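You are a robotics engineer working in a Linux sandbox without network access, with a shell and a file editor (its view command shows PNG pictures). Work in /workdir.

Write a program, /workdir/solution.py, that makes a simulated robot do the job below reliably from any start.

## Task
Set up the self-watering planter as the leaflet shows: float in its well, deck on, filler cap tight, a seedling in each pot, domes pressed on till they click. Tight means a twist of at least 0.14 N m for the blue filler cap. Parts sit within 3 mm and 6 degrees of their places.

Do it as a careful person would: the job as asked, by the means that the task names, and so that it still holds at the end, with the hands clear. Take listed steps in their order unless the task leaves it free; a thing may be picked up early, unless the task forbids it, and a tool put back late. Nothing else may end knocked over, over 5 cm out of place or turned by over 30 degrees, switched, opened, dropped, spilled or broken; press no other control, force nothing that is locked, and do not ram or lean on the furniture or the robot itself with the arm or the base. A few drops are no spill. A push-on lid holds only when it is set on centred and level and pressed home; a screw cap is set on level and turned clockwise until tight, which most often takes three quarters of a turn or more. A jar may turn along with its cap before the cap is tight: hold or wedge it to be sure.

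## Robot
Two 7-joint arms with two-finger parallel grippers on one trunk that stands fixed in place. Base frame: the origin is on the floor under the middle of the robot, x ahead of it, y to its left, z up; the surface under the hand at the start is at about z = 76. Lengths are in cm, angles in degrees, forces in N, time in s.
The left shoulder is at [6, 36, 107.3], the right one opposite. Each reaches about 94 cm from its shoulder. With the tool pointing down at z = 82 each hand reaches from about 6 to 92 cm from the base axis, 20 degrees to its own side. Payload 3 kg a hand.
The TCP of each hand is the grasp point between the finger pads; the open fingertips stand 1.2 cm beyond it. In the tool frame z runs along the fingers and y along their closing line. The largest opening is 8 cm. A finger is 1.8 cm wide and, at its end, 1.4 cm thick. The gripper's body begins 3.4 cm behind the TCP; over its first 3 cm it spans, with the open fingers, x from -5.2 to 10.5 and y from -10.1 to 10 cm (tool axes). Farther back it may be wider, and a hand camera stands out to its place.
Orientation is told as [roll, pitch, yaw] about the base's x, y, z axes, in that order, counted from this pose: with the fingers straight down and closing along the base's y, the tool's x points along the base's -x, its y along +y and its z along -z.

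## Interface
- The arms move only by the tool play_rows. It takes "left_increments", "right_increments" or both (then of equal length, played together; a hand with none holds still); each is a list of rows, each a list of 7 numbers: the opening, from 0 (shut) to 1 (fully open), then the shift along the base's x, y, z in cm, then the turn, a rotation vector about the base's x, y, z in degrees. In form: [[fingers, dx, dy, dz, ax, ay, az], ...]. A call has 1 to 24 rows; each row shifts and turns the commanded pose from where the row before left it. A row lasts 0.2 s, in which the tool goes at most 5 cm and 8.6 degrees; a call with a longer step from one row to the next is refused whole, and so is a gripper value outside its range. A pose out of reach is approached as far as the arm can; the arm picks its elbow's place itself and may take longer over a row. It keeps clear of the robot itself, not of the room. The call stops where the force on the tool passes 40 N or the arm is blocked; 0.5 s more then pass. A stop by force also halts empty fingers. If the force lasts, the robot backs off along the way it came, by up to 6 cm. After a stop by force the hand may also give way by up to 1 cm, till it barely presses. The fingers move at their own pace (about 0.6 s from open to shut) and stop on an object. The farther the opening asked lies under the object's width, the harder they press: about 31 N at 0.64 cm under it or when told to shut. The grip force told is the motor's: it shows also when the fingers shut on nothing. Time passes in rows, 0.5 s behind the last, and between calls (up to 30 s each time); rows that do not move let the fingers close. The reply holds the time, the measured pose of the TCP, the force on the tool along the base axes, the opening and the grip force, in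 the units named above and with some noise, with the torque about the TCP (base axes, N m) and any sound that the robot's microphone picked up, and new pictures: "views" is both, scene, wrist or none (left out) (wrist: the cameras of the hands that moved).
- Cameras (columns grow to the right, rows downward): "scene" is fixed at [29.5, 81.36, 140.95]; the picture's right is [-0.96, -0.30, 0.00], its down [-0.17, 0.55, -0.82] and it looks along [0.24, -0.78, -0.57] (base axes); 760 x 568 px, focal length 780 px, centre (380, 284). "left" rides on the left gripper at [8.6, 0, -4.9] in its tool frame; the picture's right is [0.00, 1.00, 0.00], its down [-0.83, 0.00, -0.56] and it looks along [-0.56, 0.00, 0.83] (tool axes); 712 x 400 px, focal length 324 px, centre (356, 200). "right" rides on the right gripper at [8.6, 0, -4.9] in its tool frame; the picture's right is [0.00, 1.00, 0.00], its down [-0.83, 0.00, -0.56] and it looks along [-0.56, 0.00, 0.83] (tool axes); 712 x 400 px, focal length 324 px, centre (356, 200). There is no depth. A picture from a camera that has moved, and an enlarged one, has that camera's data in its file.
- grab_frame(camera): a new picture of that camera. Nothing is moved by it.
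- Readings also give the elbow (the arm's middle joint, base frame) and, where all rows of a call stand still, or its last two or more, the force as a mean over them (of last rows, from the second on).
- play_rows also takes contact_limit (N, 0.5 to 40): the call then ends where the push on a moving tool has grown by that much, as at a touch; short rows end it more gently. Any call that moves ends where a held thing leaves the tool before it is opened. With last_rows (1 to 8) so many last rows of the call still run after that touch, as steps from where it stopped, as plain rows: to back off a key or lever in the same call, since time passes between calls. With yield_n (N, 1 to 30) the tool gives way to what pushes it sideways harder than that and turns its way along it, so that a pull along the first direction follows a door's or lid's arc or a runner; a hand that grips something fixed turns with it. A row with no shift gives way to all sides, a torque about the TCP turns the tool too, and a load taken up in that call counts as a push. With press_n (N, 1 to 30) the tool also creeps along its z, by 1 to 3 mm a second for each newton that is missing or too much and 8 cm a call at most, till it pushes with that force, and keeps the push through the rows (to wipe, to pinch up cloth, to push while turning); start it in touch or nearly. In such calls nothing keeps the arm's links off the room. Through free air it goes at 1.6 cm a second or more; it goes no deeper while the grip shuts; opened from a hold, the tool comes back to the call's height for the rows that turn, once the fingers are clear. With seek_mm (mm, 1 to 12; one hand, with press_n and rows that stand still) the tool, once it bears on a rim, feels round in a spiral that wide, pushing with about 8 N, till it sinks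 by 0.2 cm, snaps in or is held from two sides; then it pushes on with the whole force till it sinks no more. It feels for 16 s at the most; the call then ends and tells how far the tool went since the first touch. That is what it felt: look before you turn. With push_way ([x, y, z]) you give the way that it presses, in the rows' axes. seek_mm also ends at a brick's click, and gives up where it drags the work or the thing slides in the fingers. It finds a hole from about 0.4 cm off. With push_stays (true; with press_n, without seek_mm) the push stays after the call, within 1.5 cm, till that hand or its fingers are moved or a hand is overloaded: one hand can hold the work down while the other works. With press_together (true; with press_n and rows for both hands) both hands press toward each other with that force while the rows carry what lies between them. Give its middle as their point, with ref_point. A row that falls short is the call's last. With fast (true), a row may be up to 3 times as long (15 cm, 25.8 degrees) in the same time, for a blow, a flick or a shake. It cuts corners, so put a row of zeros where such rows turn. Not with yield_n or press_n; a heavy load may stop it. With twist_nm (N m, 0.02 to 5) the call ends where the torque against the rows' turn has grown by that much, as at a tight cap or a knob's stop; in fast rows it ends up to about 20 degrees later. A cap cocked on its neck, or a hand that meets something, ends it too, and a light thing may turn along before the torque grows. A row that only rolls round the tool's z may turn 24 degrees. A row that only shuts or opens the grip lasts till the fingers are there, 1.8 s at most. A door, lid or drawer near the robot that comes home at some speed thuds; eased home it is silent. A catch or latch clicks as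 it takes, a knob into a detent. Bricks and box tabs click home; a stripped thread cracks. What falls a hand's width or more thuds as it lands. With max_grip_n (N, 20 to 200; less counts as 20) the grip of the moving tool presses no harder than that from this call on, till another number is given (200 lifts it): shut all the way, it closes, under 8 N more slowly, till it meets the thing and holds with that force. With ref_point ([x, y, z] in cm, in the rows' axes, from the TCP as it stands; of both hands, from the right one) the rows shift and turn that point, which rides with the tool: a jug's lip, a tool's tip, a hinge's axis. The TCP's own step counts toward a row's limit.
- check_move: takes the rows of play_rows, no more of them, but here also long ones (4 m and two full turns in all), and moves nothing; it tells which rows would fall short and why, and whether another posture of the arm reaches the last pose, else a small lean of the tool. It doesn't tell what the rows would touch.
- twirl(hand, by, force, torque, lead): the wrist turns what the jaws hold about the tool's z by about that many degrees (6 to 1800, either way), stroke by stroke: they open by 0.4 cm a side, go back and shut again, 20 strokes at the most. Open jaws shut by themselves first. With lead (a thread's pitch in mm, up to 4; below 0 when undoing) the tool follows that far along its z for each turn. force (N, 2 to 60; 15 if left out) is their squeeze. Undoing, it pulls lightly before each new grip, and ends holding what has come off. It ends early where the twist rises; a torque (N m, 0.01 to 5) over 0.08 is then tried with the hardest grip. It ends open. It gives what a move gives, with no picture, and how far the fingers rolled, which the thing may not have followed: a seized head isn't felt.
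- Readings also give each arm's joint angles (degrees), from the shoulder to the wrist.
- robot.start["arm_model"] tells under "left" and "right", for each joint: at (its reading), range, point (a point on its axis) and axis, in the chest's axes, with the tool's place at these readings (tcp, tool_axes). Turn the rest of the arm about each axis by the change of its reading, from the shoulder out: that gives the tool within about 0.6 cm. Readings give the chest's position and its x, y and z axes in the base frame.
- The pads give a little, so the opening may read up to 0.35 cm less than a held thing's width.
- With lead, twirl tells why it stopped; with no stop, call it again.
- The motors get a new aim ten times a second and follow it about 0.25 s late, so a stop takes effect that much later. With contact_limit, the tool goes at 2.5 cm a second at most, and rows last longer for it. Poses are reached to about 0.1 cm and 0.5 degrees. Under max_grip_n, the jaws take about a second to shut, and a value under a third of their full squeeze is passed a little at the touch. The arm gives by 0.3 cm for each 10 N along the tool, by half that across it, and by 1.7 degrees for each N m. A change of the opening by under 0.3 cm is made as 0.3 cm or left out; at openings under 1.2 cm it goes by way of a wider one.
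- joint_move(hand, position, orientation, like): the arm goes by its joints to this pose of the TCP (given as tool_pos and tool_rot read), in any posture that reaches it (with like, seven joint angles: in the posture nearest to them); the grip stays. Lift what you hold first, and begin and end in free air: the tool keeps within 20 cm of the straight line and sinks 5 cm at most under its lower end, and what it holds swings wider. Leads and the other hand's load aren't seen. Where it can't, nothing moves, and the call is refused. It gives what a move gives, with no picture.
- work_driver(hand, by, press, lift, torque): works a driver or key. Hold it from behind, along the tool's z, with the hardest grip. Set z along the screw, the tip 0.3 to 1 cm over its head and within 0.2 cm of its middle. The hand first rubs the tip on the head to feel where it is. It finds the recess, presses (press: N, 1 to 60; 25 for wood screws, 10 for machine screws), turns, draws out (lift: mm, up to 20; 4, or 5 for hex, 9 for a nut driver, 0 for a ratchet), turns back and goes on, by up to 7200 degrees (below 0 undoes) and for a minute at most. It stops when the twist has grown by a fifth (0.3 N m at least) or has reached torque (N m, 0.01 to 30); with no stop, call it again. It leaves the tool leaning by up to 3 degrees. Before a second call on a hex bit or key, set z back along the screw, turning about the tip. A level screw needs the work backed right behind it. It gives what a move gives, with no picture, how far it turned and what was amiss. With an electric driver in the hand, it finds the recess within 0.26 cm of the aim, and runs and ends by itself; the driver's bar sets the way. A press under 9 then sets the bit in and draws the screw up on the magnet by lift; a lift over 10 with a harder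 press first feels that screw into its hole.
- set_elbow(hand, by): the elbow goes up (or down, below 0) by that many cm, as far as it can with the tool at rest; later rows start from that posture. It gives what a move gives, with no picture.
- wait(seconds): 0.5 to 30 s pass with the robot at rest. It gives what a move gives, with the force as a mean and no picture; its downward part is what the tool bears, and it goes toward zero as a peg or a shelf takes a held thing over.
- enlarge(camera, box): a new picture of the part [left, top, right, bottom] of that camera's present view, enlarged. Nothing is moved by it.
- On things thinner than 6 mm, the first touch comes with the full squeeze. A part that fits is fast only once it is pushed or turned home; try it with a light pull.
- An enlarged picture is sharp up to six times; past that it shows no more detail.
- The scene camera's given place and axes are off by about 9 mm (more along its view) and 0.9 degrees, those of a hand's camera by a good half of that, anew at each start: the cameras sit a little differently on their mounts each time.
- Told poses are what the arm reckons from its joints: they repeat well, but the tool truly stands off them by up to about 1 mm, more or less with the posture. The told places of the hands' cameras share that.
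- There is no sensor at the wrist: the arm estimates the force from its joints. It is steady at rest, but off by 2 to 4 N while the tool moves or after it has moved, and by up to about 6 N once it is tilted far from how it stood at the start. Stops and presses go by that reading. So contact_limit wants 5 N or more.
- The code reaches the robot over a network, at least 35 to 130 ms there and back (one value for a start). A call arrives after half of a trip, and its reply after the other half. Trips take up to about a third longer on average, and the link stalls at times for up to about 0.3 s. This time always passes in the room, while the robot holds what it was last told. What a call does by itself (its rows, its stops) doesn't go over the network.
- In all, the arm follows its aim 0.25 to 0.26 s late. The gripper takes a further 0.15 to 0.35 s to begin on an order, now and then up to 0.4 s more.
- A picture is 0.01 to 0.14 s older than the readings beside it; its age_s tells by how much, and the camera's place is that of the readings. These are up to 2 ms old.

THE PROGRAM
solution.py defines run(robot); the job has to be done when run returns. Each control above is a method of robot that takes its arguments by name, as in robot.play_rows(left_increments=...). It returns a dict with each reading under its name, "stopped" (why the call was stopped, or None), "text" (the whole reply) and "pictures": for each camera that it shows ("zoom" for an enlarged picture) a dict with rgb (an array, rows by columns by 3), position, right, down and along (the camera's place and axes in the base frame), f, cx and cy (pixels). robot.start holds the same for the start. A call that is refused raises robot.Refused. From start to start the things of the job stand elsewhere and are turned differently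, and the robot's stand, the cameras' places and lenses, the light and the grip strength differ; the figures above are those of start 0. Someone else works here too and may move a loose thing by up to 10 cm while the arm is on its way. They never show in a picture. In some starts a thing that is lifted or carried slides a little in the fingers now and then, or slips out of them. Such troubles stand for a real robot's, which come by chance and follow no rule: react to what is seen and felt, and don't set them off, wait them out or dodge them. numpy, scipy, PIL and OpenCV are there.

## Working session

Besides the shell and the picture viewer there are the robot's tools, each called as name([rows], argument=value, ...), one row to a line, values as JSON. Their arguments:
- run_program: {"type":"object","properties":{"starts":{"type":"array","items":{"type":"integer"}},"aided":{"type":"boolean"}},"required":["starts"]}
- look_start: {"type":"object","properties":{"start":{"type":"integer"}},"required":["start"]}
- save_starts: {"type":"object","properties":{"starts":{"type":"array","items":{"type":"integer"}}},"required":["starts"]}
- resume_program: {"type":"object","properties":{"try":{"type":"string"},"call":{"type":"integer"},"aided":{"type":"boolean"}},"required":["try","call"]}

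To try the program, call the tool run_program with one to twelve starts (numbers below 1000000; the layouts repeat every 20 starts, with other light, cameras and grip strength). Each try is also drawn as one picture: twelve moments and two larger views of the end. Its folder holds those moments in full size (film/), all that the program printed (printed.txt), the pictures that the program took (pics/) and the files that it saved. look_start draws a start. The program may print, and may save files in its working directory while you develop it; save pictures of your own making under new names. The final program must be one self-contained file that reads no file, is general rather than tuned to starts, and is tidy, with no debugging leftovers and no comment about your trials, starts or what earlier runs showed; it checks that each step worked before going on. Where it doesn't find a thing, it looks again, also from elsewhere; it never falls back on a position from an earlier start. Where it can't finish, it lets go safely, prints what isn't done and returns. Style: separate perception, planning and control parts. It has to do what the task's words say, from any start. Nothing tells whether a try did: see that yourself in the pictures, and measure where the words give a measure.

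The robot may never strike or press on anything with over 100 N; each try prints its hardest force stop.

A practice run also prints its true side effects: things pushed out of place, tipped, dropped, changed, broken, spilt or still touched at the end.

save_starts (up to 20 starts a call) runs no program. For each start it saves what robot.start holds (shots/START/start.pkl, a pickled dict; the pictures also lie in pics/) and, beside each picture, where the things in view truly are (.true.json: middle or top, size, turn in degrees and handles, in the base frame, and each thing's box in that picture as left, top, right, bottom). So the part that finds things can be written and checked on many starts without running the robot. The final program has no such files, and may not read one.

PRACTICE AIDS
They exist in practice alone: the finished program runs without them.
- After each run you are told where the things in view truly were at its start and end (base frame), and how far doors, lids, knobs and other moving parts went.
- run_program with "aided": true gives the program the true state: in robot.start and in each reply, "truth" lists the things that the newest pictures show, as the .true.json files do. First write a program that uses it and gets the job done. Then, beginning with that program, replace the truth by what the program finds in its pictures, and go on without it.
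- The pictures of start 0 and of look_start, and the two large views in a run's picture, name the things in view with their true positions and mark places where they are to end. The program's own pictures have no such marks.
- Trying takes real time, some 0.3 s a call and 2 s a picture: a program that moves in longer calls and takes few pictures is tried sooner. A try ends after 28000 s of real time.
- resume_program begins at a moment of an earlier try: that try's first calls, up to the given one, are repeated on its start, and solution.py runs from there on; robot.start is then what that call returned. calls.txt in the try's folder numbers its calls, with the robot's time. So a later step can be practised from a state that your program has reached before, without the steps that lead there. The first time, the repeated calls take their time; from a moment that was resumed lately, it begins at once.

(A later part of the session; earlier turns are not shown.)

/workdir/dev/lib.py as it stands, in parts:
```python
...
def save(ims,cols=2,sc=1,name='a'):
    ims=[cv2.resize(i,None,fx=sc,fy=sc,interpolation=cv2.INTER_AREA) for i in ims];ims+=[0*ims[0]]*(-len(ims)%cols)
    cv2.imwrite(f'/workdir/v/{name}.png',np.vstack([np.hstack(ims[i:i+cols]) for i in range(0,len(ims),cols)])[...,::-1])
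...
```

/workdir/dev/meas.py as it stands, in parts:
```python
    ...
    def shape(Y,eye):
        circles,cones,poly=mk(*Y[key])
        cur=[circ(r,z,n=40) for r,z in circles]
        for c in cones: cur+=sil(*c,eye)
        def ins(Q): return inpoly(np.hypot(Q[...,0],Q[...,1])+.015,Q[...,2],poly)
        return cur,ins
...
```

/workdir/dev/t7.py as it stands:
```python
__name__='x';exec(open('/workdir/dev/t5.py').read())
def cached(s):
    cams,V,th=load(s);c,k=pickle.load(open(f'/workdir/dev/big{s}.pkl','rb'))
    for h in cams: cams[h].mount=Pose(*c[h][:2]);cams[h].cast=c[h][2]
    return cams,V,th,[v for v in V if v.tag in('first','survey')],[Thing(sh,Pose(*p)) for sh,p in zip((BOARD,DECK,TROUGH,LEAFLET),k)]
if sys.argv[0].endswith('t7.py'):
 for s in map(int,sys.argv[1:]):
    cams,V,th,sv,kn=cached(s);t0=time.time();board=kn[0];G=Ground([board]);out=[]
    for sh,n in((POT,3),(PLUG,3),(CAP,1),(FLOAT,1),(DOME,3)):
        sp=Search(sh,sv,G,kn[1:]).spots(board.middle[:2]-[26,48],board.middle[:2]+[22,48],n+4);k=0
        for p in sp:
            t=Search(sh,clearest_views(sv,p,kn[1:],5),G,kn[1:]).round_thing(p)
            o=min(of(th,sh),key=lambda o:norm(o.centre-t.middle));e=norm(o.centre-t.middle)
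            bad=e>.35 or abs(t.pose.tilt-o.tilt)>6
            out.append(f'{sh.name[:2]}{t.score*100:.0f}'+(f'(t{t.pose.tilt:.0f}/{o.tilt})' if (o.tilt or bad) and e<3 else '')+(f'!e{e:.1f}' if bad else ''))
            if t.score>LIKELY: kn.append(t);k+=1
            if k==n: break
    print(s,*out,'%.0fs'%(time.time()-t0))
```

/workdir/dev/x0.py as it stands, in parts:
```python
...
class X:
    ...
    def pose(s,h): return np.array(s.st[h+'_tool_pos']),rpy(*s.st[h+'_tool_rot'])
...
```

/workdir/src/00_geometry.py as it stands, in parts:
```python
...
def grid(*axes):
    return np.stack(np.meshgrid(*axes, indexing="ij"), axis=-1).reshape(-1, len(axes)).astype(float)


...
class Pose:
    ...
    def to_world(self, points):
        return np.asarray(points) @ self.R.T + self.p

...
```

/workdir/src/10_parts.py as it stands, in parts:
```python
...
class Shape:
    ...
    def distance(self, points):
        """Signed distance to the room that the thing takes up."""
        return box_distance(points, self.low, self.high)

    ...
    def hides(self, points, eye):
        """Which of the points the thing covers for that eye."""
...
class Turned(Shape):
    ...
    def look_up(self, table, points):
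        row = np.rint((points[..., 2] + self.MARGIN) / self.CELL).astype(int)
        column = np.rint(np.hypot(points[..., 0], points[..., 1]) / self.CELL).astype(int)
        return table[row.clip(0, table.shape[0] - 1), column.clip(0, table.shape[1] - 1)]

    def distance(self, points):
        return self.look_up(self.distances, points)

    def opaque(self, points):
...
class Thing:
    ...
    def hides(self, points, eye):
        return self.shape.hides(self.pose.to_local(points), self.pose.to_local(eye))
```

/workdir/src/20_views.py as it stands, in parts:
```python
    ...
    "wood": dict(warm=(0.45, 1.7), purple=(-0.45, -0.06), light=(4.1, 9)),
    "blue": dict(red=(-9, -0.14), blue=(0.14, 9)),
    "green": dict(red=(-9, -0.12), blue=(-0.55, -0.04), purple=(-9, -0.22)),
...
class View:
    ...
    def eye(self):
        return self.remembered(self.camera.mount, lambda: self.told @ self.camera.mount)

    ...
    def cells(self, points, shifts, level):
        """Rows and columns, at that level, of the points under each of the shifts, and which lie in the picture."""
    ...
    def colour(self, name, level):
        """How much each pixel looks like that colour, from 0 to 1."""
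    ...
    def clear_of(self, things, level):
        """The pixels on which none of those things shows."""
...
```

View /workdir/start0/pics/000_scene.png

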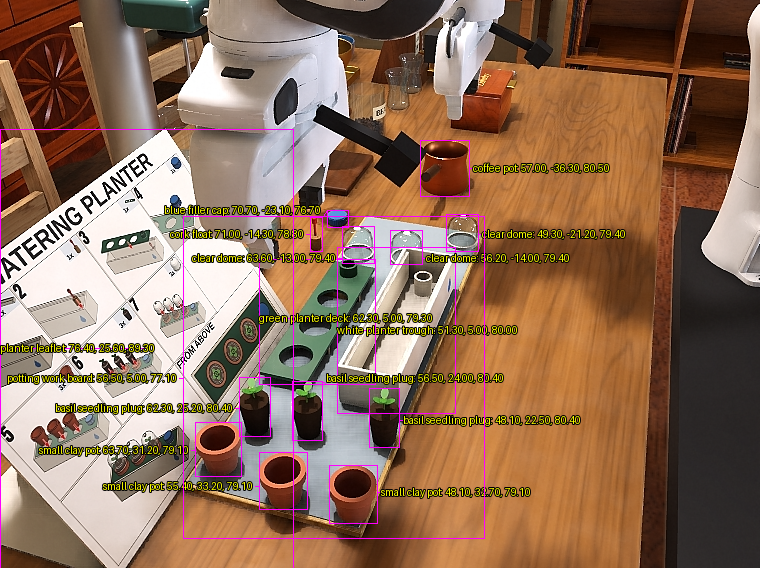

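```bash
cd /workdir
python - <<'EOF'
import re
p='/workdir/src/10_parts.py';s=open(p).read()
s=s.replace("""        return self.look_up(self.distances, points)
""","""        return np.maximum(self.look_up(self.distances, points), super().distance(points))
""")
open(p,'w').write(s)
EOF
cat > src/26_clutter.py <<'EOF'
# ======================================================================================================
# Perception: things that are no part of the job
# ======================================================================================================

class Clutter:
    """The room that other things may take up: what no picture shows to lie in front of the bare table."""

    CELL, LOW, SIZE = 1.5, np.array([33.0, -78.0, TABLE_Z + 1.0]), np.array([54, 105, 32])

    def __init__(self, views, known):
        points = self.LOW + self.CELL * grid(*map(np.arange, self.SIZE))
        seen, bare = np.zeros((2, len(points)))
        for view in views:
            wood = cv2.erode(np.uint8(view.colour("wood", 1) > 0.5), np.ones((3, 3), np.uint8))
            row, column, inside = view.cells(points, np.zeros((1, 3)), 1)
            inside &= view.clear_of(view.fingers + known, 1)[row, column]
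            seen += inside[0]
            bare += (inside * wood[row, column])[0]
        explained = np.min([thing.distance(points) - 2.5 for thing in known], axis=0) < 0
        seen, bare, explained = (a.reshape(self.SIZE) for a in (seen, bare, explained))
        suspect = (bare < 0.25 * seen) & (seen > 1) & ~explained
        taken = suspect.copy()
        for level in range(1, self.SIZE[2]):
            below = taken[..., level - 1]
            taken[..., level] = (suspect[..., level] & ndimage.binary_dilation(below)) | (below & (seen[..., level] < 2))
            taken[..., level] &= bare[..., level] < 0.25 * seen[..., level] + 0.1
        self.taken = taken
        self.open_table = (bare[..., 0] > 0.6 * seen[..., 0]) & (seen[..., 0] > 1)
        self.distances = self.CELL * (ndimage.distance_transform_edt(~taken) - 0.5) if taken.any() else 99.0 + taken
EOF
cat > dev/t9.py <<'EOF'
__name__='x';exec(open('/workdir/dev/t7.py').read().split("if sys.argv")[0])
ims=[]
for s in map(int,sys.argv[1:]):
    cams,V,th,sv,kn=cached(s);t0=time.time()
    small=[t for t in th if t.shape.round]
    C=Clutter(sv,kn+small);print(s,time.time()-t0)
    H=(C.taken*(np.arange(C.SIZE[2])+1)).max(2)*1.5
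    im=cv2.applyColorMap(np.uint8(np.clip(H*8,0,255)),cv2.COLORMAP_JET)[...,::-1].copy();im[H==0]=60;im[(H==0)&C.open_table]=160
    k=6;im=cv2.resize(im,None,fx=k,fy=k,interpolation=cv2.INTER_NEAREST)
    for t in kn+small:
        q=((t.pose.to_world(t.shape.skin)-C.LOW)[:,1::-1]/1.5+.5)*k
        cv2.polylines(im,[cv2.convexHull(np.int32(q))],True,(255,255,255),1)
    ims.append(im[::-1,::-1].copy())
    if len(sys.argv)==2: ims=[cv2.resize(ims[0],(712,400))]+[x for v in sv[8::2] for x in (v.rgb,)]+[np.uint8(sv[i].rgb*sv[i].colour('wood',0)[...,None]) for i in (12,)]
save(ims,2)
EOF
python dev/t9.py 10
```

```text
10 0.9218003749847412
```

View /workdir/v/a.png

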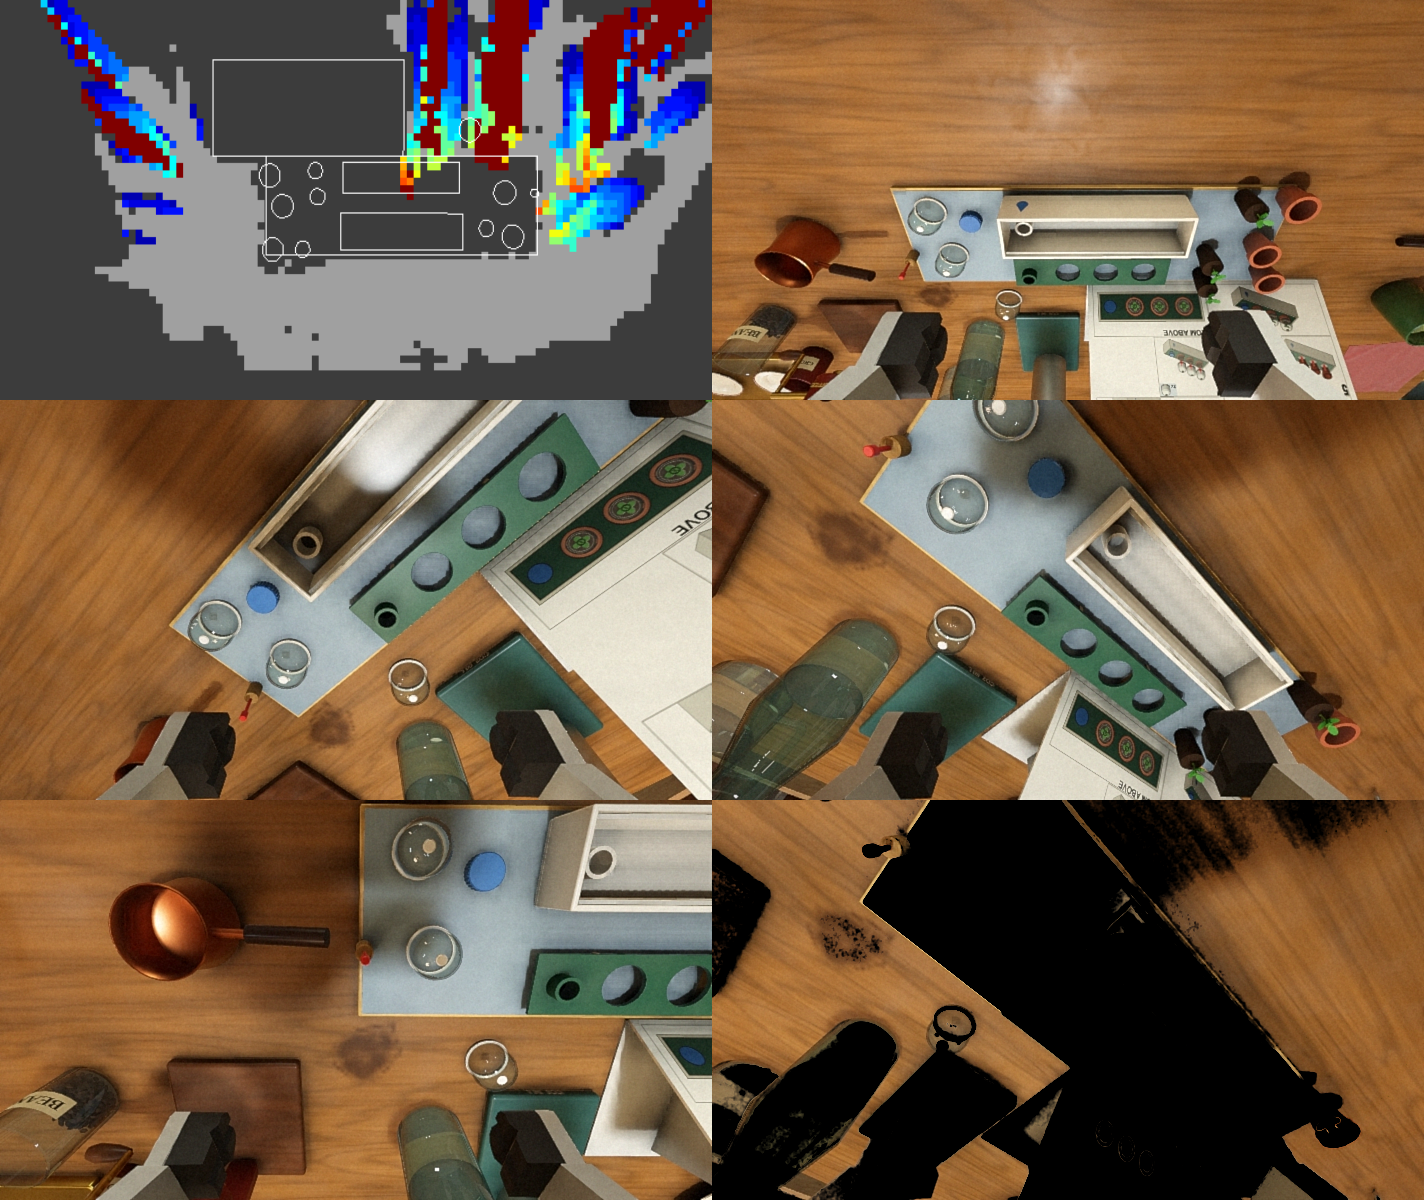

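```bash
cd /workdir && cat > src/26_clutter.py <<'EOF'
# ======================================================================================================
# Perception: things that are no part of the job
# ======================================================================================================

class Clutter:
    """The room that other things may take up: what the pictures don't show to be in front of a known surface."""

    CELL, LOW, SIZE = 1.5, np.array([33.0, -78.0, TABLE_Z + 1.0]), np.array([54, 105, 32])

    def __init__(self):
        self.points = self.LOW + self.CELL * grid(*map(np.arange, self.SIZE))
        self.seen, self.bare = np.zeros((2, len(self.points)), np.float32)
        self.explained = np.zeros(len(self.points), bool)
        self.distances = self.open_table = None

    def add(self, view, known):
        large = [thing for thing in known if not thing.shape.round]
        backdrop = np.maximum.reduce([view.colour(name, 1) for name in ("pale", "green")]) * ~view.clear_of(large, 1)
        bare = cv2.morphologyEx(np.uint8(backdrop + view.colour("shaded wood", 1) > 0.5), cv2.MORPH_OPEN, np.ones((5, 5)))
        row, column, inside = (a[0] for a in view.cells(self.points, np.zeros((1, 3)), 1))
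        inside &= view.clear_of(view.fingers + [thing for thing in known if thing.shape.round], 1)[row, column]
        for thing in large:
            behind = inside & ~view.clear_of([thing], 1)[row, column]
            inside[behind] = ~thing.hides(self.points[behind], view.eye.p)
        self.seen += inside
        self.bare += inside * bare[row, column]

    def conclude(self, known):
        """Keeps of the suspect room what is joined to the table; unseen room is like that under it."""
        for thing in known:
            self.explained |= thing.distance(self.points) < 2.5
        seen, bare, explained = (a.reshape(self.SIZE) for a in (self.seen, self.bare, self.explained))
        unrefuted = bare < 0.12 * seen + 0.1
        taken = unrefuted & (seen > 1) & ~explained
        for level in range(1, self.SIZE[2]):
            below = taken[..., level - 1]
            taken[..., level] &= ndimage.binary_dilation(below)
            taken[..., level] |= below & (seen[..., level] < 2) & unrefuted[..., level]
        self.open_table = (bare[..., 0] > 0.6 * seen[..., 0]) & (seen[..., 0] > 1)
        self.distances = self.CELL * (ndimage.distance_transform_edt(~taken) - ndimage.distance_transform_edt(taken) - 0.4)
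        if not taken.any():
            self.distances[:] = 99.0

    def cells(self, points):
        return tuple(np.moveaxis(np.rint((points - self.LOW) / self.CELL).astype(int).clip(0, self.SIZE - 1), -1, 0))

    def distance(self, points):
        return np.maximum(self.distances[self.cells(points)], self.LOW[0] - points[..., 0])

    def is_open(self, points):
        """Whether the table was seen to be bare at those points."""
        return self.open_table[self.cells(points)[:2]] & (points[..., 0] > self.LOW[0])
EOF
python - <<'EOF'
p='/workdir/src/20_views.py';s=open(p).read()
s=s.replace('''    "blue": dict(''','''    "shaded wood": dict(warm=(0.45, 1.9), purple=(-0.45, -0.02), light=(3.5, 9)),
    "blue": dict(''')
open(p,'w').write(s)
p='/workdir/dev/t9.py';s=open(p).read()
s=s.replace("C=Clutter(sv,kn+small);","C=Clutter();[C.add(v,kn+small) for v in sv];C.conclude(kn+small);C.taken=C.distances<0;").replace("'wood'","'shaded wood'")
open(p,'w').write(s)
EOF
python dev/t9.py 10 3 7 12 15 18
```

```text
10 0.893390417098999
3 0.751227855682373
7 0.8303437232971191
12 0.8011863231658936
15 0.8311975002288818
18 0.7772996425628662
```

View /workdir/v/a.png

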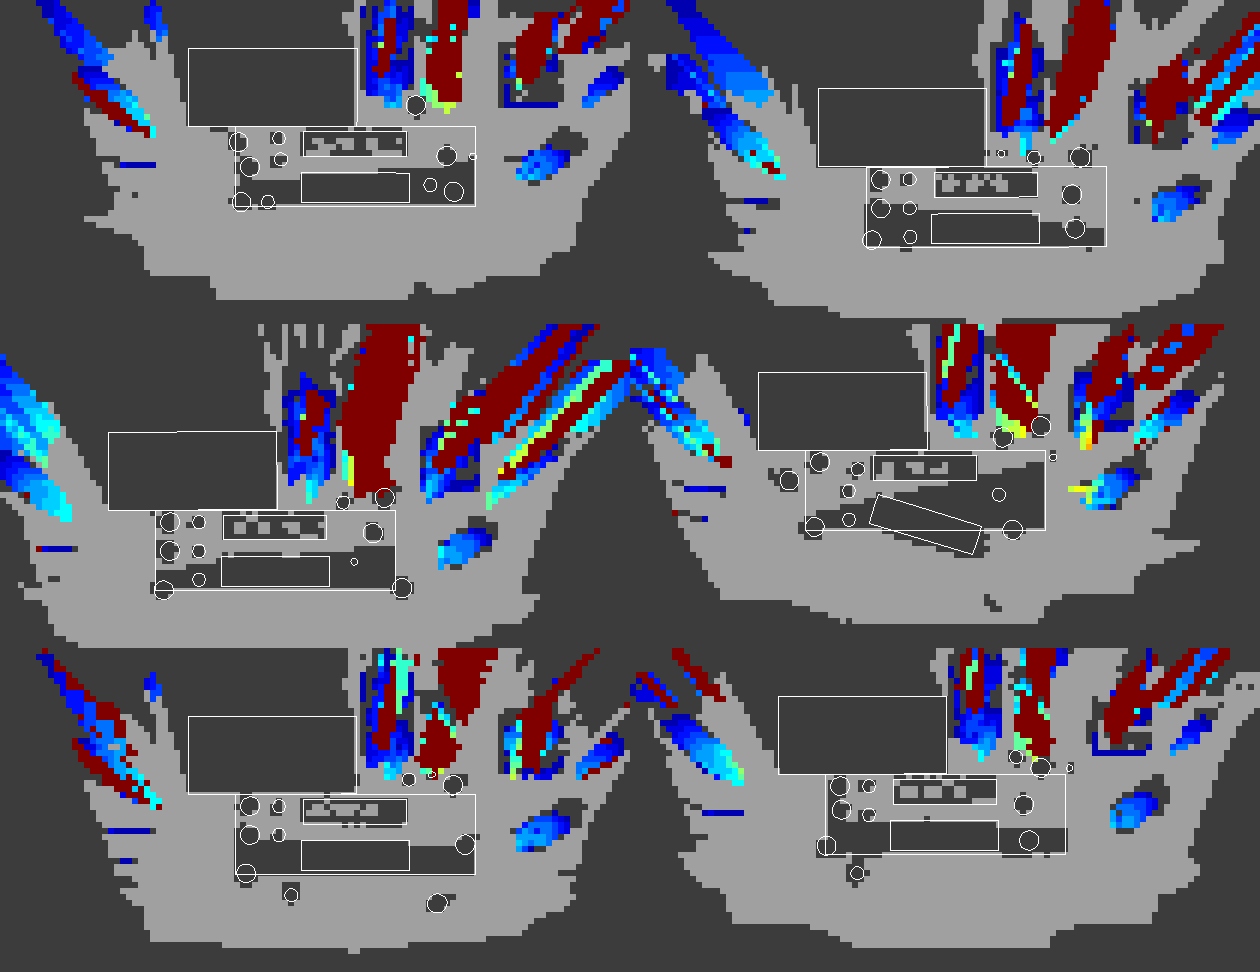

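```bash
cd /workdir && python - <<'EOF'
p='/workdir/src/20_views.py';s=open(p).read()
s=s.replace('''    "shaded wood": dict(warm=(0.45, 1.9), purple=(-0.45, -0.02), light=(3.5, 9)),
''','')
open(p,'w').write(s)
p='/workdir/src/26_clutter.py';s=open(p).read()
s=s.replace('''        bare = cv2.morphologyEx(np.uint8(backdrop + view.colour("shaded wood", 1) > 0.5), cv2.MORPH_OPEN, np.ones((5, 5)))
''','''        bare = cv2.erode(np.uint8(backdrop + view.colour("wood", 1) > 0.4), np.ones((5, 5), np.uint8))
''')
s=s.replace('''        unrefuted = bare < 0.12 * seen + 0.1
        taken = unrefuted & (seen > 1) & ~explained
        for level in range(1, self.SIZE[2]):
            below = taken[..., level - 1]
            taken[..., level] &= ndimage.binary_dilation(below)
            taken[..., level] |= below & (seen[..., level] < 2) & unrefuted[..., level]
''','''        unrefuted = bare < 0.1 * seen + 0.1
        labels = ndimage.label(unrefuted & (seen > 2) & ~explained, np.ones((3, 3, 3)))[0]
        taken = np.isin(labels, labels[..., 0]) & (labels > 0)
        for level in range(1, self.SIZE[2]):
            taken[..., level] |= taken[..., level - 1] & (seen[..., level] <= 2) & unrefuted[..., level]
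''')
open(p,'w').write(s)
p='/workdir/dev/t9.py';s=open(p).read()
s=s.replace("'shaded wood'","'wood'")
open(p,'w').write(s)
EOF
python dev/t9.py 10 3 7 12 15 18
```

```text
10 0.9843888282775879
3 0.861727237701416
7 0.8142986297607422
12 0.7878334522247314
15 0.7590961456298828
18 0.7372305393218994
```

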